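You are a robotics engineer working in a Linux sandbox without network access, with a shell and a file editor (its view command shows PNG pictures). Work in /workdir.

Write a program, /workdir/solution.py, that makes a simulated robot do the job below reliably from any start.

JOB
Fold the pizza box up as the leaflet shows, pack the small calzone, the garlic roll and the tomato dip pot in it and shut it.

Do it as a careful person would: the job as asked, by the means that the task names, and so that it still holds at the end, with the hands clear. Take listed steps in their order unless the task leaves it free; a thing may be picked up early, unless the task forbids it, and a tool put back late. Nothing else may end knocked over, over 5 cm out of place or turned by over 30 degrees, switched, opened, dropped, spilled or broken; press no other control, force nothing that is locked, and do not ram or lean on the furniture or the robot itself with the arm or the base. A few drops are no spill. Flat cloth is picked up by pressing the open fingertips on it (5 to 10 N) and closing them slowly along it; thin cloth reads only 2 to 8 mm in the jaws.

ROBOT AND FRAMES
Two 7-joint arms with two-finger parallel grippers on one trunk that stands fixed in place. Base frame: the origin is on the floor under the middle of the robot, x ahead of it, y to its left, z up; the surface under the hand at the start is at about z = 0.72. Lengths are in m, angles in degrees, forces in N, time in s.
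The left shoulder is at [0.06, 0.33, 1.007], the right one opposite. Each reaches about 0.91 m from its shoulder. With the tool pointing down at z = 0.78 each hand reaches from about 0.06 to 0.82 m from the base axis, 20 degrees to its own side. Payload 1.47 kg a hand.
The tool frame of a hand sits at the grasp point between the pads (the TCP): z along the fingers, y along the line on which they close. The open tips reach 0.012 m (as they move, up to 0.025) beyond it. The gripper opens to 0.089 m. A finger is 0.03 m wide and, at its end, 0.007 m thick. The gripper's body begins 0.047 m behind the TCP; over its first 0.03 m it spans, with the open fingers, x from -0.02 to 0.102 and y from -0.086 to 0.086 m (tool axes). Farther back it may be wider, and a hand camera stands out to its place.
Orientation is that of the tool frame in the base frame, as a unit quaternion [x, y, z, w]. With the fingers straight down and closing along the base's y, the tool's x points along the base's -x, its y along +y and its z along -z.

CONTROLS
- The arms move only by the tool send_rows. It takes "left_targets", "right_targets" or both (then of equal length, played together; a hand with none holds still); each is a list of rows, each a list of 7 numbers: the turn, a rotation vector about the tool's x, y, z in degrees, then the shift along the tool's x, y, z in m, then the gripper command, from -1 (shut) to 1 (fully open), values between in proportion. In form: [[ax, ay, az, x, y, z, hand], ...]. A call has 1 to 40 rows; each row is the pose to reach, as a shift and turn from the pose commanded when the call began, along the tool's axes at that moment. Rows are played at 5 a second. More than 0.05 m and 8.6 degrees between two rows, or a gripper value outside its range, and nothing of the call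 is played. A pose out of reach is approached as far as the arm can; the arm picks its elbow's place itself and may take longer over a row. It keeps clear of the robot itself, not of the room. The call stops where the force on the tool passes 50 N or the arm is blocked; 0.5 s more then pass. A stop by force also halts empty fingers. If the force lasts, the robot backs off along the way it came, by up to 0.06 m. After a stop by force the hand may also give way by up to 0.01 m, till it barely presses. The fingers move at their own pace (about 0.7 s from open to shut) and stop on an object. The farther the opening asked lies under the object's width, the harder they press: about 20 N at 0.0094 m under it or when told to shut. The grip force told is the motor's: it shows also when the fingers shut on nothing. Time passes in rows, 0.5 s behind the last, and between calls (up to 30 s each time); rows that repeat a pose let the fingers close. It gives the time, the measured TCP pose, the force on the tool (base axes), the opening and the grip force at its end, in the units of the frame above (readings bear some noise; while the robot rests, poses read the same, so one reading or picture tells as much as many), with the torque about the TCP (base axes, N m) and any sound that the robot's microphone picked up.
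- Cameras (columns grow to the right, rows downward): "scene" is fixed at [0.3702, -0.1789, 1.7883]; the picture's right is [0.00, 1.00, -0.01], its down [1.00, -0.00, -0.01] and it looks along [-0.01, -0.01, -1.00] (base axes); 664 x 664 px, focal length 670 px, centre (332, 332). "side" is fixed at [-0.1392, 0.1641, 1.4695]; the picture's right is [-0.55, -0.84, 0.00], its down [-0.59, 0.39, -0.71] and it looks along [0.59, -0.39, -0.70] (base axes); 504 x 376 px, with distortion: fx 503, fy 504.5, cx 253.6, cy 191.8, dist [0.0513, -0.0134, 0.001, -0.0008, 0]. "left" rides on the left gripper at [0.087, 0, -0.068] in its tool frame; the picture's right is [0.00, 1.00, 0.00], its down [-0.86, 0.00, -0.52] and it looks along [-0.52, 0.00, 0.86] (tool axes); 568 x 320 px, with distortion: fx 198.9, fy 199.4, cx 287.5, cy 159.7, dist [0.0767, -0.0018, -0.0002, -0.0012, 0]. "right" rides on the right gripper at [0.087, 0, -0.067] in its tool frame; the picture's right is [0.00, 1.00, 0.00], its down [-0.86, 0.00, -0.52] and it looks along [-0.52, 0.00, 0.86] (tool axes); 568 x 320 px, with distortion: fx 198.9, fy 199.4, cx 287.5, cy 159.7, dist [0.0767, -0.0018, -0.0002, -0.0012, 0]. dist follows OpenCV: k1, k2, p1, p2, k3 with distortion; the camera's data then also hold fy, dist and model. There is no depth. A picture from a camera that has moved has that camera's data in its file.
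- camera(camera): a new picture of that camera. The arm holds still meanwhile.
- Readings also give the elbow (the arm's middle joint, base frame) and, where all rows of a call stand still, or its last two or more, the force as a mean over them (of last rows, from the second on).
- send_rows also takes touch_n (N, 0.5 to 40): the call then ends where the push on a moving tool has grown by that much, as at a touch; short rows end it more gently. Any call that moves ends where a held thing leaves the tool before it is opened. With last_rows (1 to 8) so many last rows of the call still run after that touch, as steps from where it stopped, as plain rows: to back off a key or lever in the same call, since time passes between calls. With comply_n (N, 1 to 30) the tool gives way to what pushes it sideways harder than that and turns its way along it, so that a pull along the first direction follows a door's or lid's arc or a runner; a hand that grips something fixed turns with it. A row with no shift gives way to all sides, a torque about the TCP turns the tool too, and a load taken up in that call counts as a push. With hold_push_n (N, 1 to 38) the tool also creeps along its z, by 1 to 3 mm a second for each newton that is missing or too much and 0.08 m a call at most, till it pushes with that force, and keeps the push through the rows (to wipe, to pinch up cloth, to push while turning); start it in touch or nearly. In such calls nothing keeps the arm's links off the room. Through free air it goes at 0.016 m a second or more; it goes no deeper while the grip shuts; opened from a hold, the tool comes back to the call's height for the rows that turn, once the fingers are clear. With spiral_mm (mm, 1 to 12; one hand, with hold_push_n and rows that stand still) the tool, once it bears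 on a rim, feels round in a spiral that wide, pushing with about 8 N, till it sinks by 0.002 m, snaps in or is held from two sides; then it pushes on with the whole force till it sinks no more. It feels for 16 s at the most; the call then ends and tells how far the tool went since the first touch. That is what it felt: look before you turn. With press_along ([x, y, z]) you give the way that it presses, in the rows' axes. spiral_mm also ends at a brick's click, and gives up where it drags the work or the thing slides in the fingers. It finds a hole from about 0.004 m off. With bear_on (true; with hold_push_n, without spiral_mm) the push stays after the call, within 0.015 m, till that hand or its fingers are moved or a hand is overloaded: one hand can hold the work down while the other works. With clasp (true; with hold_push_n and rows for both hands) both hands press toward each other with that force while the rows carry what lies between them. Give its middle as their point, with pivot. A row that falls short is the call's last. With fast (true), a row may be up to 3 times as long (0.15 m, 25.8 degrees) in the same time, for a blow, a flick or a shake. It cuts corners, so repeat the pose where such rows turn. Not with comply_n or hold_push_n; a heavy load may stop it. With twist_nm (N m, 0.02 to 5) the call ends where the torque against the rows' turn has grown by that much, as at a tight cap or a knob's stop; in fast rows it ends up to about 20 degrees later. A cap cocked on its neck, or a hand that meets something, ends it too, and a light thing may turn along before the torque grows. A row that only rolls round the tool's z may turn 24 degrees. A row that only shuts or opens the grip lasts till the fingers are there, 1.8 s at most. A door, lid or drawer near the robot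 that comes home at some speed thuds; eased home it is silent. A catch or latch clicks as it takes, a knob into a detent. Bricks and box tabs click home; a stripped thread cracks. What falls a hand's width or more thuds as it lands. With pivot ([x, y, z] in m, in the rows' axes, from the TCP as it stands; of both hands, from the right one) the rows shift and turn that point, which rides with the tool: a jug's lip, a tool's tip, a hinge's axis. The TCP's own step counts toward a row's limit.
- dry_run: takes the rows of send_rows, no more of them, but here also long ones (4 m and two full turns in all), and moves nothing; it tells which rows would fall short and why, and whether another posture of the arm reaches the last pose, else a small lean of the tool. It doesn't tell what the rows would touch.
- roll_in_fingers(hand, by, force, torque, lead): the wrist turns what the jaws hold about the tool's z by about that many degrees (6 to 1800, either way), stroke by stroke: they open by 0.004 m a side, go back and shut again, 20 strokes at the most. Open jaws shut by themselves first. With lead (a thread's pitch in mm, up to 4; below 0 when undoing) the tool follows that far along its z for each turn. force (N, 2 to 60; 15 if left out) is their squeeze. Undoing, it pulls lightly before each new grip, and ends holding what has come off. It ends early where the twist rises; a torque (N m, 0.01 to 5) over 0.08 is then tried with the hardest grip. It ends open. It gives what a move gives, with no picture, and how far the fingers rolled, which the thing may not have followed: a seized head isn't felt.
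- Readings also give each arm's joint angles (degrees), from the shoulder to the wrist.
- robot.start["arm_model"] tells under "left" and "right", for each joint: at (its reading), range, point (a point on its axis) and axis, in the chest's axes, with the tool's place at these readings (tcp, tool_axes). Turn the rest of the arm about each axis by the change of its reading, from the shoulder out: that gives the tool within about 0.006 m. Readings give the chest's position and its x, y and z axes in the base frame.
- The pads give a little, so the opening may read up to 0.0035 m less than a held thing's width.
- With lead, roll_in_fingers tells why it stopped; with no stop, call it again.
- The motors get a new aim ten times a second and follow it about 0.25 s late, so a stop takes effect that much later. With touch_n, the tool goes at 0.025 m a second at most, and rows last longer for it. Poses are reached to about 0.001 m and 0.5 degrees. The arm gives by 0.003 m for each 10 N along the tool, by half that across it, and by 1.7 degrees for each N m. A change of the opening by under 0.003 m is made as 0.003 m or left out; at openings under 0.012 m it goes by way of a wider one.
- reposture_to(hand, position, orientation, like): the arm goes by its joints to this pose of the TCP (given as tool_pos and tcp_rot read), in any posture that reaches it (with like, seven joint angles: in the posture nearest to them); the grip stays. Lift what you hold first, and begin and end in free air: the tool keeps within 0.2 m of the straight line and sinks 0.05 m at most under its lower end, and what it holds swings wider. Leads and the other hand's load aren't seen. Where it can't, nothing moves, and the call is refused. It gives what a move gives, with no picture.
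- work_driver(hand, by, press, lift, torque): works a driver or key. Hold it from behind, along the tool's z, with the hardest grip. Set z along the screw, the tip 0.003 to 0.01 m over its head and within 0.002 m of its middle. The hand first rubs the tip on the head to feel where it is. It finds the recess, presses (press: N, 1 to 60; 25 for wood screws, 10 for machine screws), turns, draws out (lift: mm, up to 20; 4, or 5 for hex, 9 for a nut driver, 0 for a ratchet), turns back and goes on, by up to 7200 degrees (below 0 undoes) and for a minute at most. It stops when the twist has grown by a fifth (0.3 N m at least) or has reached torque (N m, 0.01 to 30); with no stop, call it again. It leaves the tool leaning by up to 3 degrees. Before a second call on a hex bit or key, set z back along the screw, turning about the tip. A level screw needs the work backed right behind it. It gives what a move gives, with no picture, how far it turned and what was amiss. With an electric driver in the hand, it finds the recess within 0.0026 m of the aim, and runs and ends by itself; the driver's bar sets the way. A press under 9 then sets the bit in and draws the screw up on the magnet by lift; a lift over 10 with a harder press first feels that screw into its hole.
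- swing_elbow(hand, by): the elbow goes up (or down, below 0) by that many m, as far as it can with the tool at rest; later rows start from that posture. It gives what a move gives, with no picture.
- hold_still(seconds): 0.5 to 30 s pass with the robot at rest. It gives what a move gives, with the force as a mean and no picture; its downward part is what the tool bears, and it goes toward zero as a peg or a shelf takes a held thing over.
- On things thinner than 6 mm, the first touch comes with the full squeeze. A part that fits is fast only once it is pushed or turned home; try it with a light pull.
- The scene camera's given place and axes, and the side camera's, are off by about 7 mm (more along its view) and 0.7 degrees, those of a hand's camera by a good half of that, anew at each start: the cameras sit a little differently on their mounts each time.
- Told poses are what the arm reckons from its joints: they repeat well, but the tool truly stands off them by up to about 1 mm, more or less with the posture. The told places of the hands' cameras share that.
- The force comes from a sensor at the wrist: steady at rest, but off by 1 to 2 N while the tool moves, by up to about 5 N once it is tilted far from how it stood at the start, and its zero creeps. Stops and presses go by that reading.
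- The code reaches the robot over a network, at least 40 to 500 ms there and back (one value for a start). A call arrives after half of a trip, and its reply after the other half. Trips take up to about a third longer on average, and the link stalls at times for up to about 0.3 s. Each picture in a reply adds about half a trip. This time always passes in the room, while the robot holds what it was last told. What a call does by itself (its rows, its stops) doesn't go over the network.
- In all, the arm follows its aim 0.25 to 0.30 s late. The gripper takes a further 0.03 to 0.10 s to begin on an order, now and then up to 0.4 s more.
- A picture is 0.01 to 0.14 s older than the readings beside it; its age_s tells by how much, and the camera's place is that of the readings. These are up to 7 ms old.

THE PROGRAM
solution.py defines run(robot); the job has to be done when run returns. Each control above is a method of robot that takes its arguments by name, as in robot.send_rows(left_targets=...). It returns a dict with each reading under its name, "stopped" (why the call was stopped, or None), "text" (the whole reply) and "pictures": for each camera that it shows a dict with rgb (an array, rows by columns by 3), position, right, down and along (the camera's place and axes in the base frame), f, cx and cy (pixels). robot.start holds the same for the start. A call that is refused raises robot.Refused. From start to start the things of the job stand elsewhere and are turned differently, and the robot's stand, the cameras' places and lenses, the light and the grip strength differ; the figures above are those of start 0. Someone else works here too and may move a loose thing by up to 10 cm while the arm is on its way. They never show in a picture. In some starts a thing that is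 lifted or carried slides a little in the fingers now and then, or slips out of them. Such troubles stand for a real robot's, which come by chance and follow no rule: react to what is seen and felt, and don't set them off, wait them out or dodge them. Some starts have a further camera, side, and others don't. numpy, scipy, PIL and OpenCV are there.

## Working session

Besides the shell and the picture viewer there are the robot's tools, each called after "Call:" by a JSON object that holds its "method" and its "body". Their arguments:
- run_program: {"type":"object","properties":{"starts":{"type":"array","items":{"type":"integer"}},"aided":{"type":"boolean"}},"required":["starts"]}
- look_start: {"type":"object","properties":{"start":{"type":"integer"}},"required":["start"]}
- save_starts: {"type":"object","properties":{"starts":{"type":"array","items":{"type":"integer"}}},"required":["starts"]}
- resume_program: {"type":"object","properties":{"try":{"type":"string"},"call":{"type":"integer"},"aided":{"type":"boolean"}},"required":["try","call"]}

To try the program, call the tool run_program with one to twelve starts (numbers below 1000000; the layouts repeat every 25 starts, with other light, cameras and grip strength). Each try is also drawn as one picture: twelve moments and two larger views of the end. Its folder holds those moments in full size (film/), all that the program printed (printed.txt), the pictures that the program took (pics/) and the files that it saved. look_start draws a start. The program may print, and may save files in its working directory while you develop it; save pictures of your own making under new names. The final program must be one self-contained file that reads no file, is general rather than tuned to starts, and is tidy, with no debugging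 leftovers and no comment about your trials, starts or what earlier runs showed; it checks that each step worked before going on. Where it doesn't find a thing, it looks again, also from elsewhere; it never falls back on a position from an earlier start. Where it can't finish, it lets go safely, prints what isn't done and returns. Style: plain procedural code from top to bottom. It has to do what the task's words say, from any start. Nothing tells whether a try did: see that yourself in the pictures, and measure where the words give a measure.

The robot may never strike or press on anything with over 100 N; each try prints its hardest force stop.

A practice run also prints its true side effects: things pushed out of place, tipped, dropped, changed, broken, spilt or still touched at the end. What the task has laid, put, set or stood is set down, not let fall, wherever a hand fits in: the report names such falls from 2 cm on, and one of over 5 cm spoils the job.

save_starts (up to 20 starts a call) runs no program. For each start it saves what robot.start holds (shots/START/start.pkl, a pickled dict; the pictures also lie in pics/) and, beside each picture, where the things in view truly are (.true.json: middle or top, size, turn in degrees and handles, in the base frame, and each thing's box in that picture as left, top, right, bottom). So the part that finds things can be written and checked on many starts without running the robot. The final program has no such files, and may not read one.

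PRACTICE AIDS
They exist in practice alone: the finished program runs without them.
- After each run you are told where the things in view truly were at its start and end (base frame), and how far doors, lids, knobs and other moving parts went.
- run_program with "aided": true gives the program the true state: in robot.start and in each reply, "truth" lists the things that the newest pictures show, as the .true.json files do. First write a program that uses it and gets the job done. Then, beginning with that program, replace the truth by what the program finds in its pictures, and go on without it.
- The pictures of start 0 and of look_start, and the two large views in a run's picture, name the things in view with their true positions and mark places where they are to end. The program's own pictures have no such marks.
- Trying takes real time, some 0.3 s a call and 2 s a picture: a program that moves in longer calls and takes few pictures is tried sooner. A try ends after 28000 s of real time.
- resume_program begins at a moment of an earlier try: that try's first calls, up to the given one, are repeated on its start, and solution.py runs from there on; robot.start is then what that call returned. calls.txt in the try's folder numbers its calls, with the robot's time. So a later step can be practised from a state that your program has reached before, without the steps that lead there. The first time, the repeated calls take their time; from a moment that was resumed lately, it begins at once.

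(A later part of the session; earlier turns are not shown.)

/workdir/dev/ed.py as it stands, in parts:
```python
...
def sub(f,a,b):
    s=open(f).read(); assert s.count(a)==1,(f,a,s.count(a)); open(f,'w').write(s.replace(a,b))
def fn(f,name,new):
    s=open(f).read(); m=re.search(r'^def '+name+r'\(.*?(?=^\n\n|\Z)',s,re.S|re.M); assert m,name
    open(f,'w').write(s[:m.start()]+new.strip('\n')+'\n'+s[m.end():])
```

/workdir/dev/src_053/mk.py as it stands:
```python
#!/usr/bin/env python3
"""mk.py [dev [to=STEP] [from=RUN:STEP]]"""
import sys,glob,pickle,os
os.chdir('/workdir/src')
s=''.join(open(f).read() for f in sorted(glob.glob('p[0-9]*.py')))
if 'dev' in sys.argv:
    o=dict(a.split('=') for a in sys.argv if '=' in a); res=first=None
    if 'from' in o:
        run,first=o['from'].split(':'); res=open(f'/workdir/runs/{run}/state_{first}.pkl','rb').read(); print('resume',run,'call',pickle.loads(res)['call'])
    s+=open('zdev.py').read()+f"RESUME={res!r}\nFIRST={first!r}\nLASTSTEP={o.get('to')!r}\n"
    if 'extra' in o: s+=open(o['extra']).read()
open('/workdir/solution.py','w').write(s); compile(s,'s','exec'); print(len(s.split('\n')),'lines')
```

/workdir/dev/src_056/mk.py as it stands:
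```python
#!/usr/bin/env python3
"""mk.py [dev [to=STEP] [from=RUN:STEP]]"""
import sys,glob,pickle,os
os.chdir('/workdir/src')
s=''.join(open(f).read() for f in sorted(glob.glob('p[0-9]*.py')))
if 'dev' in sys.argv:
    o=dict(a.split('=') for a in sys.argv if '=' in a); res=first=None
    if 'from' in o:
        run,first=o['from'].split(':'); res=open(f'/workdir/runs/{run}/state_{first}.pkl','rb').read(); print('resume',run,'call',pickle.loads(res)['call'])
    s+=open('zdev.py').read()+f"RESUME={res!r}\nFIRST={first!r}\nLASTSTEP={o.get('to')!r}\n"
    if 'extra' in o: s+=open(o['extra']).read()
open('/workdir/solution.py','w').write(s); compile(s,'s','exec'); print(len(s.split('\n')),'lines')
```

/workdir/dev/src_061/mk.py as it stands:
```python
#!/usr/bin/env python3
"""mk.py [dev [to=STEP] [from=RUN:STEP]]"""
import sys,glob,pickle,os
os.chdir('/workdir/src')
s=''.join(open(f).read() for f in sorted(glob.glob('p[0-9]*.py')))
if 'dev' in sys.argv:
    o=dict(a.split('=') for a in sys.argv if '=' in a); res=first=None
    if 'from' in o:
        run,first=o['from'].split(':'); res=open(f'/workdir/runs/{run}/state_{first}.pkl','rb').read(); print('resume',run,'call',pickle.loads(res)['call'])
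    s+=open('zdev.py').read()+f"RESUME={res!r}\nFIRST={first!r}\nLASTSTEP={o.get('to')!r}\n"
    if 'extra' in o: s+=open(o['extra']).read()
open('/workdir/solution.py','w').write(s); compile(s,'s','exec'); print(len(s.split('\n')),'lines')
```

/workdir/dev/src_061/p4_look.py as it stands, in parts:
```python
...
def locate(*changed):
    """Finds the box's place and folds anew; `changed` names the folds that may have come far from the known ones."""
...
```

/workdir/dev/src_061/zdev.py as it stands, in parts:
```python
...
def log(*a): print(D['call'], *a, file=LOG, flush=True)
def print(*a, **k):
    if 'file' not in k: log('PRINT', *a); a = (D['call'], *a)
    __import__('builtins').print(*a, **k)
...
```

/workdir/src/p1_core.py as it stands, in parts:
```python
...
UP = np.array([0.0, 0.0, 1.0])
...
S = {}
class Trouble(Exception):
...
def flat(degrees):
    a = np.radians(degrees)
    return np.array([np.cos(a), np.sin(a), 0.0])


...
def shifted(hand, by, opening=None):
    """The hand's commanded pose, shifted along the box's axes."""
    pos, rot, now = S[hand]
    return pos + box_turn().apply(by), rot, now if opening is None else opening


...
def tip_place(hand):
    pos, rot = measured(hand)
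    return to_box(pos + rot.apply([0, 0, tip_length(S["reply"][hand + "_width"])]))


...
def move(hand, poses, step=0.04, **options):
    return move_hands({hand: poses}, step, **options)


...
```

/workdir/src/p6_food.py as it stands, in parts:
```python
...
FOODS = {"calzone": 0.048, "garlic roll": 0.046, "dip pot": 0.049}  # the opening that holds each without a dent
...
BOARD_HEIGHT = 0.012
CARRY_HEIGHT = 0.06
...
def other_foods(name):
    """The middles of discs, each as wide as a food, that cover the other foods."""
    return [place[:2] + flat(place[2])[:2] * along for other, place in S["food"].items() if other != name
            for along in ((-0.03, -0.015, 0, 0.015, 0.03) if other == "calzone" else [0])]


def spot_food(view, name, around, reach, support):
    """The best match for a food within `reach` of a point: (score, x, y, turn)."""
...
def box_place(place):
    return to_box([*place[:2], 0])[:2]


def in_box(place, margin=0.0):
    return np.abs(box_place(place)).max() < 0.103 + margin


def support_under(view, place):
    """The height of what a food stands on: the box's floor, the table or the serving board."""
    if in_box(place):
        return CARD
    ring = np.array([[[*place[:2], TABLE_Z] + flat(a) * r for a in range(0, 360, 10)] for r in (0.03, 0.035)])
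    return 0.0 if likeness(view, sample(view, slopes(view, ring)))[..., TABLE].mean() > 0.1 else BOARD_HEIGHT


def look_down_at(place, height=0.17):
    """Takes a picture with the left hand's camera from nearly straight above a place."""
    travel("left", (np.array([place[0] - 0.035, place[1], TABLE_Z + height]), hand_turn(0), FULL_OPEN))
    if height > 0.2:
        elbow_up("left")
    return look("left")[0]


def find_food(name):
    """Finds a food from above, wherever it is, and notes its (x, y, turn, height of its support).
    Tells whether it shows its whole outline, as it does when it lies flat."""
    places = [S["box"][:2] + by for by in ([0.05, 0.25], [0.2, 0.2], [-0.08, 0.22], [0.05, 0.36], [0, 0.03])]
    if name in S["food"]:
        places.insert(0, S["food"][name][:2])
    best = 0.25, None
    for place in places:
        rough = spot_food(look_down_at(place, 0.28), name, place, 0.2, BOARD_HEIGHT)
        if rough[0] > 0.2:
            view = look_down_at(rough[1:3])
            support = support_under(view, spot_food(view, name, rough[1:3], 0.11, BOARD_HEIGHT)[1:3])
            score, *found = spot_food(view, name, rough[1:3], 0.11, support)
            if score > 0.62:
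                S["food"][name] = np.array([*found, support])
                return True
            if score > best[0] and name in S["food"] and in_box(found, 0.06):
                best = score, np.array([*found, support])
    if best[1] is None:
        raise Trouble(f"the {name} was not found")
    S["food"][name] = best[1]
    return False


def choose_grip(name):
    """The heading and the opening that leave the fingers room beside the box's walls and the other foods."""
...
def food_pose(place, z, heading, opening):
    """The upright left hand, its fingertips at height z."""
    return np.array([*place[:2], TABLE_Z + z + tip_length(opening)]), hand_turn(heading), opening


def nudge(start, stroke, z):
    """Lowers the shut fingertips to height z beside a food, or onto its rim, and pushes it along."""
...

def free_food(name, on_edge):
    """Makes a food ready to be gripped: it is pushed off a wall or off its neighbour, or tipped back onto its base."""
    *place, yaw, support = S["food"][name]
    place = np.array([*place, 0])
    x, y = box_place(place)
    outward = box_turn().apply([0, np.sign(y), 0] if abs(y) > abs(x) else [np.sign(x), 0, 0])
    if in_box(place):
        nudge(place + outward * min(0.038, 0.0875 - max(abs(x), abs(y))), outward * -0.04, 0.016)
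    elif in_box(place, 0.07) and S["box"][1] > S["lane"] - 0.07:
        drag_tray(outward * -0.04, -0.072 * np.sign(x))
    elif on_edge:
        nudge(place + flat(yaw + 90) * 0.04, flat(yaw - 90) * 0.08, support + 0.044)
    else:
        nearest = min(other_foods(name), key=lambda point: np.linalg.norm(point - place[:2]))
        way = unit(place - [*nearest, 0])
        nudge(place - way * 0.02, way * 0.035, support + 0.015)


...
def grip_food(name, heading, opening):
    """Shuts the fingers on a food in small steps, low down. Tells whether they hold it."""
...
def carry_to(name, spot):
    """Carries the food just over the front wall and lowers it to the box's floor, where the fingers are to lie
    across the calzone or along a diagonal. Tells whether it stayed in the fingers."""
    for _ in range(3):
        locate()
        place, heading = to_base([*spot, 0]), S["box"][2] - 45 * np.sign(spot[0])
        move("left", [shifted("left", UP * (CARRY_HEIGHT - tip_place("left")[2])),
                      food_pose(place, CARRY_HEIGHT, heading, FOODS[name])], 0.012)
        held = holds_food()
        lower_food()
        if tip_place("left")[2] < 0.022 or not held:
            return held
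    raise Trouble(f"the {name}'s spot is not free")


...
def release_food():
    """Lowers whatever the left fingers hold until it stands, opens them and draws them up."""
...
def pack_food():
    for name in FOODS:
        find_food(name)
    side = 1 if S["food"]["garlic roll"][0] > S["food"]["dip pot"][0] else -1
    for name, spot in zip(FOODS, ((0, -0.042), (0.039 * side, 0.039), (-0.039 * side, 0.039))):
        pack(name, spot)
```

View /workdir/dev/b.png

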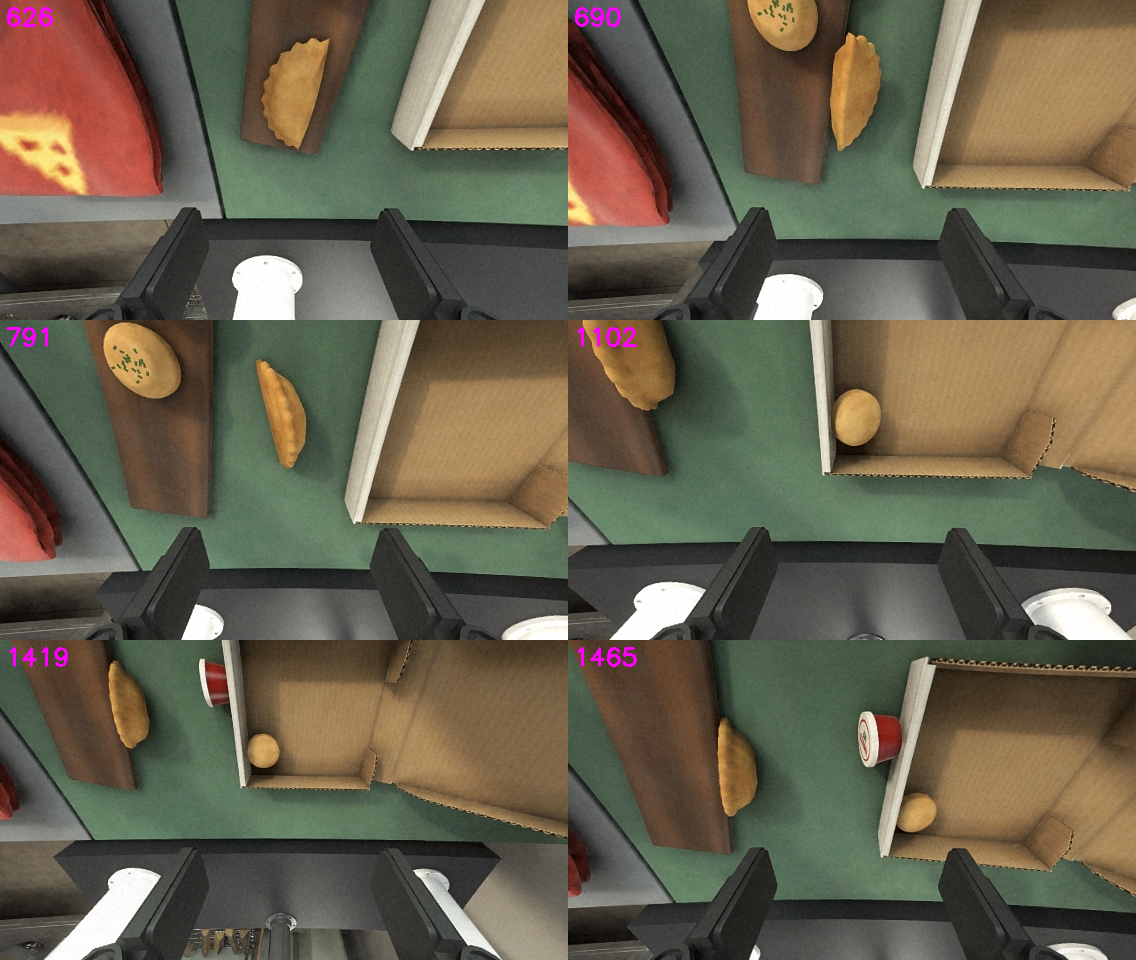

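```bash
cd /workdir; python3 - <<'E'
import re,glob,collections
def rows(p):
    for d in glob.glob('/workdir/runs/'+p):
        L=[l for l in open(d+'/log.txt') if 'SPOT' in l]
        for a,b in zip(L,L[1:]):
            if a.split()[0]==b.split()[0]:
                m=re.match(r'\d+ +SPOT (\D+) (-?[\d.]+) \[.*?\] ([\d.]+) err\[(.*?)\] z(\S+) yaw\S+ tilt(\d+)',b)
                if m: yield m.group(1),float(m.group(2)),float(m.group(3)),max(abs(float(x)) for x in m.group(4).split()),int(m.group(6))
for p in('0[56][248]_*','064*'):
    D=collections.defaultdict(list)
    for n,s,sup,e,t in rows(p):
        if p!='064*' and t>5: continue
        D[n,t//10*10,sup,'near' if e<15 else 'far'].append(s)
    print(p)
    for k in sorted(D): print(' ',k,len(D[k]),min(D[k]),max(D[k]))
E
```

```text
0[56][248]_*
  ('calzone', 0, 0.003, 'near') 19 0.87 0.93
  ('calzone', 0, 0.012, 'near') 40 0.85 0.92
  ('dip pot', 0, 0.0, 'far') 6 0.13 0.42
  ('dip pot', 0, 0.003, 'far') 2 0.14 0.16
  ('dip pot', 0, 0.003, 'near') 18 0.87 0.91
  ('dip pot', 0, 0.012, 'near') 45 0.6 0.91
  ('garlic roll', 0, 0.003, 'near') 20 0.78 0.93
  ('garlic roll', 0, 0.012, 'near') 44 0.89 0.93
064*
  ('calzone', 0, 0.012, 'near') 2 0.9 0.91
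  ('calzone', 110, 0.0, 'near') 18 0.67 0.69
  ('calzone', 120, 0.0, 'near') 2 0.73 0.76
  ('calzone', 130, 0.0, 'near') 3 0.78 0.86
  ('dip pot', 0, 0.012, 'near') 3 0.6 0.9
  ('dip pot', 70, 0.0, 'far') 17 0.19 0.38
  ('dip pot', 70, 0.0, 'near') 46 0.2 0.43
  ('dip pot', 70, 0.003, 'far') 27 0.19 0.21
  ('dip pot', 70, 0.003, 'near') 1 0.23 0.23
  ('dip pot', 80, 0.0, 'far') 1 0.17 0.17
  ('dip pot', 80, 0.003, 'far') 3 0.16 0.34
  ('garlic roll', 0, 0.012, 'near') 2 0.9 0.9
  ('garlic roll', 120, 0.0, 'near') 1 0.81 0.81
  ('garlic roll', 150, 0.003, 'near') 4 0.88 0.89
  ('garlic roll', 160, 0.003, 'near') 18 0.9 0.92
```

```bash
cd /workdir; grep -H "SPOT dip pot" runs/0{58,62,64}*/log.txt | awk '$6<0.8 && /tilt0/' | sed 's/runs.//; s/.log.txt//; s/  */ /g' | cut -c1-140 | awk '{split($1,a,":"); if(n[a[1]]++<6) print}'
```

```text
(no output)
```

```bash
cd /workdir; for f in runs/0{58,62,64}*/log.txt; do awk -v f=$f '/SPOT dip pot/ && $5<0.8 && /tilt0/ && n++<7 {print substr(f,6,11), $0}' $f; done | sed 's/  */ /g' | cut -c1-140
```

```text
058_start10 660 SPOT dip pot 0.65 [0.554 0.203 0. ] 0.012 err[-3. 2.] z0.028 yaw107.0 tilt0
058_start5/ 692 SPOT dip pot 0.42 [0.51 0.123 0. ] 0.012 err[ 270. -134.] z0.028 yaw-107.0 tilt0
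058_start5/ 694 SPOT dip pot 0.14 [0.51 0.115 0. ] 0.012 err[ 270. -142.] z0.028 yaw-107.0 tilt0
058_start5/ 694 SPOT dip pot 0.16 [0.508 0.115 0. ] 0.0 err[ 268. -142.] z0.028 yaw-107.0 tilt0
058_start5/ 696 SPOT dip pot 0.31 [0.694 0.097 0. ] 0.012 err[ 454. -160.] z0.028 yaw-107.0 tilt0
058_start5/ 698 SPOT dip pot 0.47 [0.742 0.087 0. ] 0.012 err[ 502. -170.] z0.028 yaw-107.0 tilt0
058_start5/ 698 SPOT dip pot 0.42 [0.744 0.087 0. ] 0.0 err[ 504. -170.] z0.028 yaw-107.0 tilt0
058_start8/ 573 SPOT dip pot 0.41 [0.539 0.299 0. ] 0.012 err[-82. 100.] z0.028 yaw110.0 tilt0
058_start8/ 575 SPOT dip pot 0.13 [0.439 0.299 0. ] 0.012 err[-182. 100.] z0.028 yaw110.0 tilt0
058_start8/ 575 SPOT dip pot 0.13 [0.429 0.299 0. ] 0.0 err[-192. 100.] z0.028 yaw110.0 tilt0
062_start1/ 703 SPOT dip pot 0.70 [0.564 0.176 0. ] 0.012 err[-4. 1.] z0.028 yaw90.0 tilt0
062_start11 616 SPOT dip pot 0.42 [0.519 0.173 0. ] 0.012 err[-63. -75.] z0.028 yaw78.0 tilt0
062_start11 618 SPOT dip pot 0.60 [0.579 0.247 0. ] 0.012 err[-3. -1.] z0.028 yaw78.0 tilt0
062_start11 618 SPOT dip pot 0.60 [0.579 0.247 0. ] 0.012 err[-3. -1.] z0.028 yaw78.0 tilt0
062_start13 701 SPOT dip pot 0.42 [0.511 0.012 0. ] 0.012 err[-99. -66.] z0.028 yaw62.0 tilt0
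062_start13 703 SPOT dip pot 0.14 [0.519 0.002 0. ] 0.012 err[-91. -76.] z0.028 yaw62.0 tilt0
062_start13 703 SPOT dip pot 0.16 [ 0.519 -0.002 0. ] 0.003 err[-91. -80.] z0.028 yaw62.0 tilt0
062_start5/ 693 SPOT dip pot 0.39 [0.511 0.124 0. ] 0.012 err[ 271. -133.] z0.028 yaw-107.0 tilt0
062_start5/ 695 SPOT dip pot 0.16 [0.507 0.118 0. ] 0.012 err[ 267. -139.] z0.028 yaw-107.0 tilt0
062_start5/ 695 SPOT dip pot 0.16 [0.505 0.118 0. ] 0.0 err[ 265. -139.] z0.028 yaw-107.0 tilt0
062_start5/ 697 SPOT dip pot 0.30 [0.693 0.102 0. ] 0.012 err[ 453. -155.] z0.028 yaw-107.0 tilt0
062_start5/ 699 SPOT dip pot 0.39 [0.741 0.086 0. ] 0.012 err[ 501. -171.] z0.028 yaw-107.0 tilt0
062_start5/ 699 SPOT dip pot 0.33 [0.743 0.086 0. ] 0.0 err[ 503. -171.] z0.028 yaw-107.0 tilt0
062_start9/ 674 SPOT dip pot 0.39 [0.51 0.11 0. ] 0.012 err[243. -77.] z0.028 yaw-77.0 tilt0
062_start9/ 676 SPOT dip pot 0.13 [0.52 0.094 0. ] 0.012 err[253. -93.] z0.028 yaw-77.0 tilt0
062_start9/ 676 SPOT dip pot 0.14 [0.4 0.104 0. ] 0.003 err[133. -83.] z0.028 yaw-77.0 tilt0
062_start9/ 678 SPOT dip pot 0.45 [0.702 0.036 0. ] 0.012 err[ 435. -151.] z0.028 yaw-77.0 tilt0
062_start9/ 680 SPOT dip pot 0.30 [0.722 0.018 0. ] 0.012 err[ 455. -169.] z0.028 yaw-77.0 tilt0
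062_start9/ 680 SPOT dip pot 0.28 [0.718 0.02 0. ] 0.0 err[ 451. -167.] z0.028 yaw-77.0 tilt0
064_start11 616 SPOT dip pot 0.42 [0.519 0.173 0. ] 0.012 err[-63. -75.] z0.028 yaw78.0 tilt0
064_start11 618 SPOT dip pot 0.60 [0.579 0.247 0. ] 0.012 err[-3. -1.] z0.028 yaw78.0 tilt0
064_start11 618 SPOT dip pot 0.60 [0.579 0.247 0. ] 0.012 err[-3. -1.] z0.028 yaw78.0 tilt0
```

```bash
cd /workdir/src; python3 - <<'E'
exec(open('/workdir/dev/ed.py').read())
fn('p6_food.py','find_food','''def look_closely(name, place):
    """Looks from low down until the best match lies under the camera; returns its score and (x, y, turn, support)."""
    for _ in range(3):
        view, last = look_down_at(place), place
        score, *place, _ = spot_food(view, name, last, 0.11, BOARD_HEIGHT)
        if score < 0.45 or np.linalg.norm(np.subtract(place, last)) < 0.03:
            break
    support = support_under(view, place)
    score, *found = spot_food(view, name, last, 0.11, support)
    return score, np.array([*found, support])


def find_food(name):
    """Finds a food from above, wherever it is, and notes its place.
    Tells whether it shows its whole outline, as it does when it lies flat."""
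    places = [S["box"][:2] + by for by in ([0.05, 0.25], [0.2, 0.2], [-0.08, 0.22], [0.05, 0.36], [0, 0.03])]
    if name in S["food"]:
        places.insert(0, S["food"][name][:2])
    best = 0.45, None
    for place in places:
        rough = spot_food(look_down_at(place, 0.28), name, place, 0.2, BOARD_HEIGHT)
        if rough[0] > 0.2:
            best = max(best, look_closely(name, rough[1:3]), key=lambda match: match[0])
        if best[0] > 0.62:
            break
    if best[1] is None:
        raise Trouble(f"the {name} was not found")
    S["food"][name] = best[1]
    return best[0] > (0.72 if name == "calzone" else 0.62)
''')
sub('p6_food.py','''def free_food(name, on_edge):
    """Makes a food ready to be gripped: it is pushed off a wall or off its neighbour, or tipped back onto its base."""''','''def free_food(name, tip_way):
    """Makes a food ready to be gripped: it is pushed off a wall or off its neighbour,
    or, if it stands on its edge, tipped over to one side (`tip_way` 1 or -1)."""''')
sub('p6_food.py','''    elif on_edge:
        nudge(place + flat(yaw + 90) * 0.04, flat(yaw - 90) * 0.08, support + 0.044)''','''    elif tip_way:
        way = flat(yaw + 90 * tip_way)
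        nudge(place - way * 0.04, way * 0.08, support + 0.042)''')
sub('p6_food.py','''        move("left", [shifted("left", UP * (CARRY_HEIGHT - tip_place("left")[2])),
                      food_pose(place, CARRY_HEIGHT, heading, FOODS[name])], 0.012)''','''        lifted = shifted("left", UP * (CARRY_HEIGHT - tip_place("left")[2]))
        move("left", [lifted, lifted] + [food_pose(place, CARRY_HEIGHT, heading, FOODS[name])] * 2, 0.025)''')
fn('p6_food.py','pack','''def free_spot(name, side):
    """The first spot of the box's floor that the other foods leave free."""
    spots = [(0, -0.042)] if name == "calzone" else [(x * side, y) for y in (0.039, -0.039) for x in (0.039, -0.039)]
    return max(spots, key=lambda spot: min(0.066, *(np.linalg.norm(box_place(p) - spot) for p in other_foods(name))))


def pack(name, side):
    """The step has worked when the food has been set down and is then seen at its spot.
    One that has fallen into the box and lies flat where the fingers cannot get at it may stay there."""
    put, missed, nudges = False, np.inf, 0
    for _ in range(12):
        try:
            whole = find_food(name)
            locate()
            place, spot, grip = S["food"][name][:2].copy(), free_spot(name, side), choose_grip(name)
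            if whole and in_box(place) and (nudges > 2 or put and np.linalg.norm(box_place(place) - spot) < 0.014):
                return
            put = False
            if not (whole and grip) or np.linalg.norm(place - missed) < 0.008:
                free_food(name, (-1) ** nudges if name == "calzone" and grip else 0)
                missed, nudges = np.inf, nudges + 1
            elif grip_food(name, *grip):
                put = carry_to(name, spot)
                S["food"][name][:2] = S["left"][0][:2]
            else:
                missed = place
        except Trouble as trouble:
            print("Starting the step again:", trouble)
        release_food()
    raise Trouble(f"the {name} could not be packed")
''')
sub('p6_food.py','''    for name, spot in zip(FOODS, ((0, -0.042), (0.039 * side, 0.039), (-0.039 * side, 0.039))):
        pack(name, spot)''','''    for name in FOODS:
        pack(name, side)''')
E
./mk.py dev
```

```text
1592 lines
```

Call:
{"method": "run_program", "body": {"starts": [15,16,17,18,19,20,21,22,23,24], "aided": true}}

```text
start 15: the program ran to its end; ended at 1304 s after 806 calls; force stops 0; side effects: none; picture: runs/065_start15/film.png
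truly, at the start (base frame, m): pizza box middle [0.403, -0.017, 0.721], turned -152.0 degrees; small calzone middle [0.475, 0.246, 0.748], turned 95.0 degrees; pizza box inside top [0.404, -0.019, 0.723], turned -152.0 degrees; garlic roll middle [0.594, 0.256, 0.748], turned -85.0 degrees; tomato dip pot middle [0.676, 0.263, 0.748], turned 95.0 degrees; serving board middle [0.559, 0.253, 0.726], turned 95.0 degrees; pizza box left front ear middle [0.451, 0.159, 0.721], turned to -0.0 degrees (shut 90.0, open 0.0); folded red t-shirt middle [0.43, 0.542, 0.751], turned -89.0 degrees; pizza box right side middle [0.293, -0.077, 0.721], turned to 0.0 degrees (shut 90.0, open 0.0); pizza box back wall middle [0.465, -0.132, 0.721], turned to -0.0 degrees (shut 90.0, open 0.0); pizza box right back ear middle [0.355, -0.191, 0.721], turned to 0.0 degrees (shut 90.0, open 0.0); folded red t-shirt middle [0.438, 0.547, 0.73], turned -91.0 degrees; pizza box front wall middle [0.342, 0.098, 0.721], turned to -0.0 degrees (shut 90.0, open 0.0); pizza box left side middle [0.514, 0.042, 0.721], turned to 0.0 degrees (shut 90.0, open 0.0); pizza box inner wall middle [0.316, 0.146, 0.721], turned to 0.0 degrees (shut 90.0, open 0.0); pizza box right front ear middle [0.23, 0.04, 0.721], turned to -0.0 degrees (shut 90.0, open 0.0)
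truly, at the end (base frame, m): pizza box middle [0.437, 0.068, 0.721], turned -179.0 degrees; small calzone middle [0.437, 0.027, 0.739], turned 90.0 degrees; pizza box inside top [0.437, 0.066, 0.723], turned -179.0 degrees; garlic roll middle [0.398, 0.109, 0.739], turned 30.0 degrees; tomato dip pot middle [0.475, 0.108, 0.739], turned 51.0 degrees; pizza box wall top middle [0.436, 0.171, 0.77], turned to 88.1 degrees (shut 90.0, open 0.0); pizza box left front ear middle [0.508, 0.172, 0.746], turned to 89.6 degrees (shut 90.0, open 0.0); pizza box front wall middle [0.436, 0.175, 0.746], turned to 89.4 degrees (shut 90.0, open 0.0); pizza box lid flap middle [0.436, 0.163, 0.751], turned to 87.3 degrees (shut 90.0, open 0.0); pizza box inner wall middle [0.436, 0.167, 0.746], turned to 91.0 degrees (shut 90.0, open 0.0); serving board middle [0.565, 0.254, 0.726], turned 95.0 degrees; pizza box right front ear middle [0.364, 0.17, 0.746], turned to 89.6 degrees (shut 90.0, open 0.0); pizza box lid middle [0.437, 0.061, 0.77], turned to 92.2 degrees (shut 90.0, open 0.0); pizza box left lid wing middle [0.532, 0.065, 0.751], turned to 95.5 degrees (shut 90.0, open 0.0); pizza box left side middle [0.539, 0.069, 0.746], turned to 89.9 degrees (shut 90.0, open 0.0); folded red t-shirt middle [0.43, 0.542, 0.751], turned -89.0 degrees
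truly, parts that move: pizza box left front ear turns from 90 (shut) to 0 (open) degrees: -0 at the start, -70.7 to 151 on the way, 89.6 at the end; pizza box right side turns from 90 (shut) to 0 (open) degrees: 0 at the start, 0 to 157.7 on the way, 90 at the end; pizza box back wall turns from 90 (shut) to 0 (open) degrees: -0 at the start, -0.1 to 90.5 on the way, 87.4 at the end; pizza box right back ear turns from 90 (shut) to 0 (open) degrees: 0 at the start, -68.7 to 150.7 on the way, 89.4 at the end; pizza box front wall turns from 90 (shut) to 0 (open) degrees: -0 at the start, -0 to 90.6 on the way, 89.4 at the end; pizza box left side turns from 90 (shut) to 0 (open) degrees: 0 at the start, 0 to 158.4 on the way, 89.9 at the end; pizza box inner wall turns from 90 (shut) to 0 (open) degrees: 0 at the start, -0.1 to 109.3 on the way, 91 at the end; pizza box right front ear turns from 90 (shut) to 0 (open) degrees: -0 at the start, -68.7 to 149.3 on the way, 89.6 at the end
707 Starting the step again: the garlic roll has moved
806 The box is folded, packed and shut.

start 16: the program ran to its end; ended at 1256 s after 786 calls; force stops 0; side effects: none; picture: runs/065_start16/film.png
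truly, at the start (base frame, m): pizza box middle [0.372, -0.083, 0.721], turned -175.0 degrees; small calzone middle [0.394, 0.198, 0.748], turned 76.0 degrees; pizza box inside top [0.372, -0.085, 0.723], turned -175.0 degrees; garlic roll middle [0.511, 0.168, 0.748], turned -104.0 degrees; tomato dip pot middle [0.59, 0.148, 0.748], turned 76.0 degrees; serving board middle [0.477, 0.177, 0.726], turned 76.0 degrees; pizza box back wall middle [0.384, -0.213, 0.721], turned to -0.0 degrees (shut 90.0, open 0.0); pizza box left back ear middle [0.509, -0.201, 0.721], turned to 0.0 degrees (shut 90.0, open 0.0); pizza box left side middle [0.497, -0.072, 0.721], turned to 0.0 degrees (shut 90.0, open 0.0); pizza box inner wall middle [0.355, 0.101, 0.721], turned to 0.0 degrees (shut 90.0, open 0.0); pizza box left front ear middle [0.485, 0.06, 0.721], turned to -0.0 degrees (shut 90.0, open 0.0); pizza box wall top middle [0.358, 0.075, 0.721], turned to 0.0 degrees (shut 90.0, open 0.0); pizza box front wall middle [0.36, 0.047, 0.721], turned to -0.0 degrees (shut 90.0, open 0.0); folded red t-shirt middle [0.429, 0.442, 0.751], turned -89.0 degrees; pizza box right back ear middle [0.259, -0.224, 0.721], turned to 0.0 degrees (shut 90.0, open 0.0); pizza box lid middle [0.395, -0.338, 0.721], turned to 0.0 degrees (shut 90.0, open 0.0)
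truly, at the end (base frame, m): pizza box middle [0.437, -0.036, 0.721], turned -180.0 degrees; small calzone middle [0.437, -0.078, 0.739], turned 89.0 degrees; pizza box inside top [0.437, -0.037, 0.723], turned -180.0 degrees; garlic roll middle [0.399, 0.007, 0.739], turned -59.0 degrees; tomato dip pot middle [0.476, 0.003, 0.739], turned 33.0 degrees; pizza box wall top middle [0.437, 0.068, 0.77], turned to 87.7 degrees (shut 90.0, open 0.0); serving board middle [0.477, 0.177, 0.726], turned 76.0 degrees; pizza box front wall middle [0.437, 0.071, 0.746], turned to 89.4 degrees (shut 90.0, open 0.0); pizza box left front ear middle [0.509, 0.068, 0.746], turned to 89.6 degrees (shut 90.0, open 0.0); pizza box inner wall middle [0.437, 0.064, 0.746], turned to 91.5 degrees (shut 90.0, open 0.0); pizza box lid flap middle [0.437, 0.06, 0.748], turned to 86.7 degrees (shut 90.0, open 0.0); pizza box right front ear middle [0.364, 0.067, 0.746], turned to 89.6 degrees (shut 90.0, open 0.0); pizza box lid middle [0.437, -0.043, 0.769], turned to 93.0 degrees (shut 90.0, open 0.0); pizza box left lid wing middle [0.533, -0.039, 0.75], turned to 94.4 degrees (shut 90.0, open 0.0); pizza box left side middle [0.539, -0.035, 0.746], turned to 89.9 degrees (shut 90.0, open 0.0); pizza box right lid wing middle [0.342, -0.04, 0.75], turned to 96.3 degrees (shut 90.0, open 0.0)
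truly, parts that move: pizza box back wall turns from 90 (shut) to 0 (open) degrees: -0 at the start, -0.1 to 90.5 on the way, 87.4 at the end; pizza box left back ear turns from 90 (shut) to 0 (open) degrees: 0 at the start, -69.3 to 150.2 on the way, 89.4 at the end; pizza box left side turns from 90 (shut) to 0 (open) degrees: 0 at the start, 0 to 157.9 on the way, 89.9 at the end; pizza box inner wall turns from 90 (shut) to 0 (open) degrees: 0 at the start, 0 to 108.8 on the way, 91.5 at the end; pizza box left front ear turns from 90 (shut) to 0 (open) degrees: -0 at the start, -69.3 to 149.4 on the way, 89.6 at the end; pizza box wall top turns from 90 (shut) to 0 (open) degrees: 0 at the start, 0 to 97.9 on the way, 87.7 at the end; pizza box front wall turns from 90 (shut) to 0 (open) degrees: -0 at the start, -0 to 90.6 on the way, 89.4 at the end; pizza box right back ear turns from 90 (shut) to 0 (open) degrees: 0 at the start, -70.4 to 151.3 on the way, 89.4 at the end
786 The box is folded, packed and shut.

start 17: the program ran to its end; ended at 1259 s after 781 calls; force stops 0; side effects: none; picture: runs/065_start17/film.png
truly, at the start (base frame, m): pizza box middle [0.382, -0.148, 0.721], turned -171.0 degrees; small calzone middle [0.54, 0.126, 0.748], turned -108.0 degrees; pizza box inside top [0.382, -0.15, 0.723], turned -171.0 degrees; garlic roll middle [0.426, 0.164, 0.748], turned 72.0 degrees; tomato dip pot middle [0.349, 0.19, 0.748], turned -108.0 degrees; pizza box left side middle [0.506, -0.129, 0.721], turned to 0.0 degrees (shut 90.0, open 0.0); pizza box left back ear middle [0.525, -0.258, 0.721], turned to 0.0 degrees (shut 90.0, open 0.0); pizza box back wall middle [0.401, -0.277, 0.721], turned to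 -0.0 degrees (shut 90.0, open 0.0); serving board middle [0.46, 0.153, 0.726], turned -108.0 degrees; pizza box left front ear middle [0.486, 0.002, 0.721], turned to -0.0 degrees (shut 90.0, open 0.0); pizza box front wall middle [0.362, -0.019, 0.721], turned to -0.0 degrees (shut 90.0, open 0.0); box leaflet middle [0.742, -0.179, 0.853], turned -97.0 degrees; pizza box wall top middle [0.358, 0.009, 0.721], turned to 0.0 degrees (shut 90.0, open 0.0); pizza box right side middle [0.257, -0.167, 0.721], turned to 0.0 degrees (shut 90.0, open 0.0); pizza box inner wall middle [0.354, 0.035, 0.721], turned to 0.0 degrees (shut 90.0, open 0.0); pizza box right back ear middle [0.277, -0.295, 0.721], turned to 0.0 degrees (shut 90.0, open 0.0)
truly, at the end (base frame, m): pizza box middle [0.438, -0.059, 0.721], turned 180.0 degrees; small calzone middle [0.437, -0.102, 0.739], turned -89.0 degrees; pizza box inside top [0.438, -0.06, 0.723], turned 180.0 degrees; garlic roll middle [0.478, -0.017, 0.739], turned 26.0 degrees; tomato dip pot middle [0.4, -0.019, 0.739], turned -64.0 degrees; pizza box wall top middle [0.438, 0.045, 0.77], turned to 87.7 degrees (shut 90.0, open 0.0); serving board middle [0.46, 0.153, 0.726], turned -108.0 degrees; pizza box front wall middle [0.439, 0.048, 0.746], turned to 89.4 degrees (shut 90.0, open 0.0); pizza box left front ear middle [0.511, 0.044, 0.746], turned to 89.6 degrees (shut 90.0, open 0.0); pizza box lid flap middle [0.438, 0.037, 0.749], turned to 86.9 degrees (shut 90.0, open 0.0); pizza box inner wall middle [0.438, 0.041, 0.746], turned to 91.5 degrees (shut 90.0, open 0.0); pizza box right front ear middle [0.366, 0.045, 0.745], turned to 89.6 degrees (shut 90.0, open 0.0); pizza box lid middle [0.438, -0.066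, 0.769], turned to 92.7 degrees (shut 90.0, open 0.0); pizza box left lid wing middle [0.533, -0.063, 0.75], turned to 95.4 degrees (shut 90.0, open 0.0); pizza box left side middle [0.539, -0.059, 0.746], turned to 89.9 degrees (shut 90.0, open 0.0); pizza box right lid wing middle [0.344, -0.062, 0.751], turned to 99.2 degrees (shut 90.0, open 0.0)
truly, parts that move: pizza box left side turns from 90 (shut) to 0 (open) degrees: 0 at the start, 0 to 158 on the way, 89.9 at the end; pizza box left back ear turns from 90 (shut) to 0 (open) degrees: 0 at the start, -69.6 to 149.9 on the way, 89.4 at the end; pizza box back wall turns from 90 (shut) to 0 (open) degrees: -0 at the start, -0.1 to 90.5 on the way, 87.4 at the end; pizza box left front ear turns from 90 (shut) to 0 (open) degrees: -0 at the start, -69.6 to 150.4 on the way, 89.6 at the end; pizza box front wall turns from 90 (shut) to 0 (open) degrees: -0 at the start, -0 to 90.6 on the way, 89.4 at the end; pizza box wall top turns from 90 (shut) to 0 (open) degrees: 0 at the start, 0 to 98 on the way, 87.7 at the end; pizza box right side turns from 90 (shut) to 0 (open) degrees: 0 at the start, 0 to 158.8 on the way, 90.3 at the end; pizza box inner wall turns from 90 (shut) to 0 (open) degrees: 0 at the start, 0 to 109 on the way, 91.5 at the end
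781 The box is folded, packed and shut.

start 18: the program ran to its end; ended at 1169 s after 711 calls; force stops 0; side effects: none; picture: runs/065_start18/film.png
truly, at the start (base frame, m): pizza box middle [0.411, -0.223, 0.721], turned -175.0 degrees; small calzone middle [0.424, 0.222, 0.748], turned 51.0 degrees; pizza box inside top [0.411, -0.225, 0.723], turned -175.0 degrees; garlic roll middle [0.517, 0.146, 0.748], turned -129.0 degrees; tomato dip pot middle [0.581, 0.094, 0.748], turned 51.0 degrees; serving board middle [0.49, 0.168, 0.726], turned 51.0 degrees; pizza box inner wall middle [0.396, -0.038, 0.721], turned to 0.0 degrees (shut 90.0, open 0.0); pizza box wall top middle [0.398, -0.065, 0.721], turned to -0.0 degrees (shut 90.0, open 0.0); pizza box front wall middle [0.4, -0.093, 0.721], turned to -0.0 degrees (shut 90.0, open 0.0); pizza box left side middle [0.536, -0.213, 0.721], turned to 0.0 degrees (shut 90.0, open 0.0); pizza box left front ear middle [0.525, -0.081, 0.721], turned to -0.0 degrees (shut 90.0, open 0.0); pizza box right side middle [0.286, -0.233, 0.721], turned to 0.0 degrees (shut 90.0, open 0.0); pizza box right front ear middle [0.275, -0.101, 0.721], turned to -0.0 degrees (shut 90.0, open 0.0); pizza box back wall middle [0.421, -0.353, 0.721], turned to 0.0 degrees (shut 90.0, open 0.0); folded red t-shirt middle [0.429, 0.442, 0.751], turned -89.0 degrees; pizza box left back ear middle [0.546, -0.343, 0.721], turned to 0.0 degrees (shut 90.0, open 0.0)
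truly, at the end (base frame, m): pizza box middle [0.438, -0.083, 0.721], turned 180.0 degrees; small calzone middle [0.437, -0.127, 0.739], turned 89.0 degrees; pizza box inside top [0.438, -0.085, 0.723], turned 180.0 degrees; garlic roll middle [0.4, -0.044, 0.739], turned -74.0 degrees; tomato dip pot middle [0.477, -0.044, 0.739], turned 5.0 degrees; pizza box wall top middle [0.438, 0.02, 0.77], turned to 87.6 degrees (shut 90.0, open 0.0); serving board middle [0.49, 0.168, 0.726], turned 51.0 degrees; pizza box front wall middle [0.438, 0.023, 0.746], turned to 89.4 degrees (shut 90.0, open 0.0); pizza box left front ear middle [0.51, 0.02, 0.746], turned to 89.6 degrees (shut 90.0, open 0.0); pizza box lid flap middle [0.438, 0.012, 0.749], turned to 86.9 degrees (shut 90.0, open 0.0); pizza box inner wall middle [0.438, 0.016, 0.746], turned to 91.5 degrees (shut 90.0, open 0.0); pizza box right front ear middle [0.366, 0.02, 0.746], turned to 89.6 degrees (shut 90.0, open 0.0); pizza box lid middle [0.438, -0.091, 0.769], turned to 92.7 degrees (shut 90.0, open 0.0); pizza box left lid wing middle [0.533, -0.087, 0.75], turned to 94.4 degrees (shut 90.0, open 0.0); pizza box left side middle [0.539, -0.084, 0.746], turned to 89.9 degrees (shut 90.0, open 0.0); pizza box right lid wing middle [0.344, -0.087, 0.751], turned to 98.2 degrees (shut 90.0, open 0.0)
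truly, parts that move: pizza box inner wall turns from 90 (shut) to 0 (open) degrees: 0 at the start, 0 to 109.6 on the way, 91.5 at the end; pizza box wall top turns from 90 (shut) to 0 (open) degrees: -0 at the start, -0 to 97.8 on the way, 87.6 at the end; pizza box front wall turns from 90 (shut) to 0 (open) degrees: -0 at the start, -0 to 90.6 on the way, 89.4 at the end; pizza box left side turns from 90 (shut) to 0 (open) degrees: 0 at the start, 0 to 158.1 on the way, 89.9 at the end; pizza box left front ear turns from 90 (shut) to 0 (open) degrees: -0 at the start, -69.7 to 150.1 on the way, 89.6 at the end; pizza box right side turns from 90 (shut) to 0 (open) degrees: 0 at the start, 0 to 159.5 on the way, 89.9 at the end; pizza box right front ear turns from 90 (shut) to 0 (open) degrees: -0 at the start, -74.5 to 151.1 on the way, 89.6 at the end; pizza box back wall turns from 90 (shut) to 0 (open) degrees: 0 at the start, -0.1 to 90.5 on the way, 87.4 at the end
711 The box is folded, packed and shut.

start 19: the program ran to its end; ended at 1286 s after 780 calls; force stops 1, the hardest at 50 N; side effects: none; picture: runs/065_start19/film.png
truly, at the start (base frame, m): pizza box middle [0.435, -0.202, 0.721], turned 173.0 degrees; small calzone middle [0.535, 0.168, 0.748], turned -87.0 degrees; pizza box inside top [0.435, -0.204, 0.723], turned 173.0 degrees; garlic roll middle [0.415, 0.161, 0.748], turned 93.0 degrees; tomato dip pot middle [0.333, 0.156, 0.748], turned -87.0 degrees; serving board middle [0.45, 0.163, 0.726], turned -87.0 degrees; pizza box front wall middle [0.451, -0.072, 0.721], turned to -0.0 degrees (shut 90.0, open 0.0); pizza box wall top middle [0.455, -0.045, 0.721], turned to -0.0 degrees (shut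 90.0, open 0.0); pizza box right side middle [0.311, -0.187, 0.721], turned to 0.0 degrees (shut 90.0, open 0.0); pizza box left side middle [0.56, -0.217, 0.721], turned to 0.0 degrees (shut 90.0, open 0.0); pizza box inner wall middle [0.458, -0.018, 0.721], turned to 0.0 degrees (shut 90.0, open 0.0); pizza box right front ear middle [0.327, -0.055, 0.721], turned to -0.0 degrees (shut 90.0, open 0.0); pizza box left front ear middle [0.576, -0.086, 0.721], turned to -0.0 degrees (shut 90.0, open 0.0); pizza box back wall middle [0.42, -0.332, 0.721], turned to 0.0 degrees (shut 90.0, open 0.0); pizza box right back ear middle [0.295, -0.316, 0.721], turned to 0.0 degrees (shut 90.0, open 0.0); pizza box left back ear middle [0.544, -0.346, 0.721], turned to 0.0 degrees (shut 90.0, open 0.0)
truly, at the end (base frame, m): pizza box middle [0.439, -0.037, 0.721], turned -180.0 degrees; small calzone middle [0.434, -0.083, 0.739], turned -91.0 degrees; pizza box inside top [0.439, -0.039, 0.723], turned -180.0 degrees; garlic roll middle [0.476, 0.001, 0.739], turned 49.0 degrees; tomato dip pot middle [0.398, -0.001, 0.739], turned -41.0 degrees; pizza box wall top middle [0.438, 0.067, 0.77], turned to 87.4 degrees (shut 90.0, open 0.0); serving board middle [0.45, 0.163, 0.726], turned -87.0 degrees; pizza box front wall middle [0.438, 0.07, 0.746], turned to 89.4 degrees (shut 90.0, open 0.0); pizza box left front ear middle [0.51, 0.067, 0.746], turned to 89.6 degrees (shut 90.0, open 0.0); pizza box inner wall middle [0.438, 0.063, 0.746], turned to 91.7 degrees (shut 90.0, open 0.0); pizza box lid flap middle [0.438, 0.058, 0.744], turned to 85.7 degrees (shut 90.0, open 0.0); pizza box right front ear middle [0.366, 0.066, 0.746], turned to 89.6 degrees (shut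 90.0, open 0.0); pizza box lid middle [0.439, -0.044, 0.767], turned to 94.0 degrees (shut 90.0, open 0.0); pizza box left side middle [0.54, -0.037, 0.746], turned to 89.9 degrees (shut 90.0, open 0.0); pizza box left lid wing middle [0.534, -0.041, 0.748], turned to 95.5 degrees (shut 90.0, open 0.0); pizza box right lid wing middle [0.344, -0.042, 0.748], turned to 97.4 degrees (shut 90.0, open 0.0)
truly, parts that move: pizza box front wall turns from 90 (shut) to 0 (open) degrees: -0 at the start, -0 to 90.6 on the way, 89.4 at the end; pizza box wall top turns from 90 (shut) to 0 (open) degrees: -0 at the start, -0 to 98 on the way, 87.4 at the end; pizza box right side turns from 90 (shut) to 0 (open) degrees: 0 at the start, 0 to 158 on the way, 89.9 at the end; pizza box left side turns from 90 (shut) to 0 (open) degrees: 0 at the start, 0 to 157.7 on the way, 89.9 at the end; pizza box inner wall turns from 90 (shut) to 0 (open) degrees: 0 at the start, 0 to 109 on the way, 91.7 at the end; pizza box right front ear turns from 90 (shut) to 0 (open) degrees: -0 at the start, -69.7 to 152.2 on the way, 89.6 at the end; pizza box left front ear turns from 90 (shut) to 0 (open) degrees: -0 at the start, -68.4 to 148.2 on the way, 89.6 at the end; pizza box back wall turns from 90 (shut) to 0 (open) degrees: 0 at the start, -0.1 to 90.5 on the way, 87.5 at the end
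268 Starting the step again: a move was cut short: stopped in row 3 (right hand): the force on the tool passed its limit at 50 N (the readings are from after the stop); the commanded pose is now the measured one
780 The box is folded, packed and shut.

start 20: the program ran to its end; ended at 1245 s after 756 calls; force stops 0; side effects: none; picture: runs/065_start20/film.png
truly, at the start (base frame, m): pizza box middle [0.485, 0.022, 0.721], turned 165.0 degrees; small calzone middle [0.404, 0.327, 0.748], turned 80.0 degrees; pizza box inside top [0.484, 0.02, 0.723], turned 165.0 degrees; garlic roll middle [0.522, 0.307, 0.748], turned -100.0 degrees; tomato dip pot middle [0.603, 0.293, 0.748], turned 80.0 degrees; serving board middle [0.488, 0.312, 0.726], turned 80.0 degrees; pizza box back wall middle [0.45, -0.104, 0.721], turned to -0.0 degrees (shut 90.0, open 0.0); pizza box inner wall middle [0.534, 0.2, 0.721], turned to 0.0 degrees (shut 90.0, open 0.0); folded red t-shirt middle [0.429, 0.542, 0.751], turned -89.0 degrees; pizza box right front ear middle [0.399, 0.183, 0.721], turned to -0.0 degrees (shut 90.0, open 0.0); pizza box right back ear middle [0.329, -0.07, 0.721], turned to 0.0 degrees (shut 90.0, open 0.0); pizza box wall top middle [0.527, 0.174, 0.721], turned to 0.0 degrees (shut 90.0, open 0.0); pizza box left back ear middle [0.571, -0.137, 0.721], turned to 0.0 degrees (shut 90.0, open 0.0); pizza box right side middle [0.364, 0.055, 0.721], turned to 0.0 degrees (shut 90.0, open 0.0); pizza box left side middle [0.606, -0.012, 0.721], turned to 0.0 degrees (shut 90.0, open 0.0); folded red t-shirt middle [0.438, 0.547, 0.73], turned -91.0 degrees
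truly, at the end (base frame, m): pizza box middle [0.436, 0.06, 0.721], turned -180.0 degrees; small calzone middle [0.438, 0.016, 0.739], turned 89.0 degrees; pizza box inside top [0.436, 0.058, 0.723], turned -180.0 degrees; garlic roll middle [0.396, 0.099, 0.739], turned -54.0 degrees; tomato dip pot middle [0.477, 0.097, 0.739], turned 36.0 degrees; pizza box wall top middle [0.435, 0.163, 0.77], turned to 88.1 degrees (shut 90.0, open 0.0); serving board middle [0.488, 0.312, 0.726], turned 80.0 degrees; pizza box front wall middle [0.435, 0.166, 0.746], turned to 89.4 degrees (shut 90.0, open 0.0); pizza box left front ear middle [0.508, 0.164, 0.746], turned to 89.6 degrees (shut 90.0, open 0.0); pizza box lid flap middle [0.435, 0.155, 0.75], turned to 87.0 degrees (shut 90.0, open 0.0); pizza box inner wall middle [0.435, 0.159, 0.746], turned to 91.1 degrees (shut 90.0, open 0.0); pizza box right front ear middle [0.363, 0.163, 0.746], turned to 89.6 degrees (shut 90.0, open 0.0); pizza box lid middle [0.436, 0.053, 0.77], turned to 92.6 degrees (shut 90.0, open 0.0); pizza box left lid wing middle [0.531, 0.057, 0.751], turned to 95.4 degrees (shut 90.0, open 0.0); pizza box left side middle [0.538, 0.06, 0.746], turned to 89.9 degrees (shut 90.0, open 0.0); pizza box right lid wing middle [0.342, 0.055, 0.751], turned to 98.2 degrees (shut 90.0, open 0.0)
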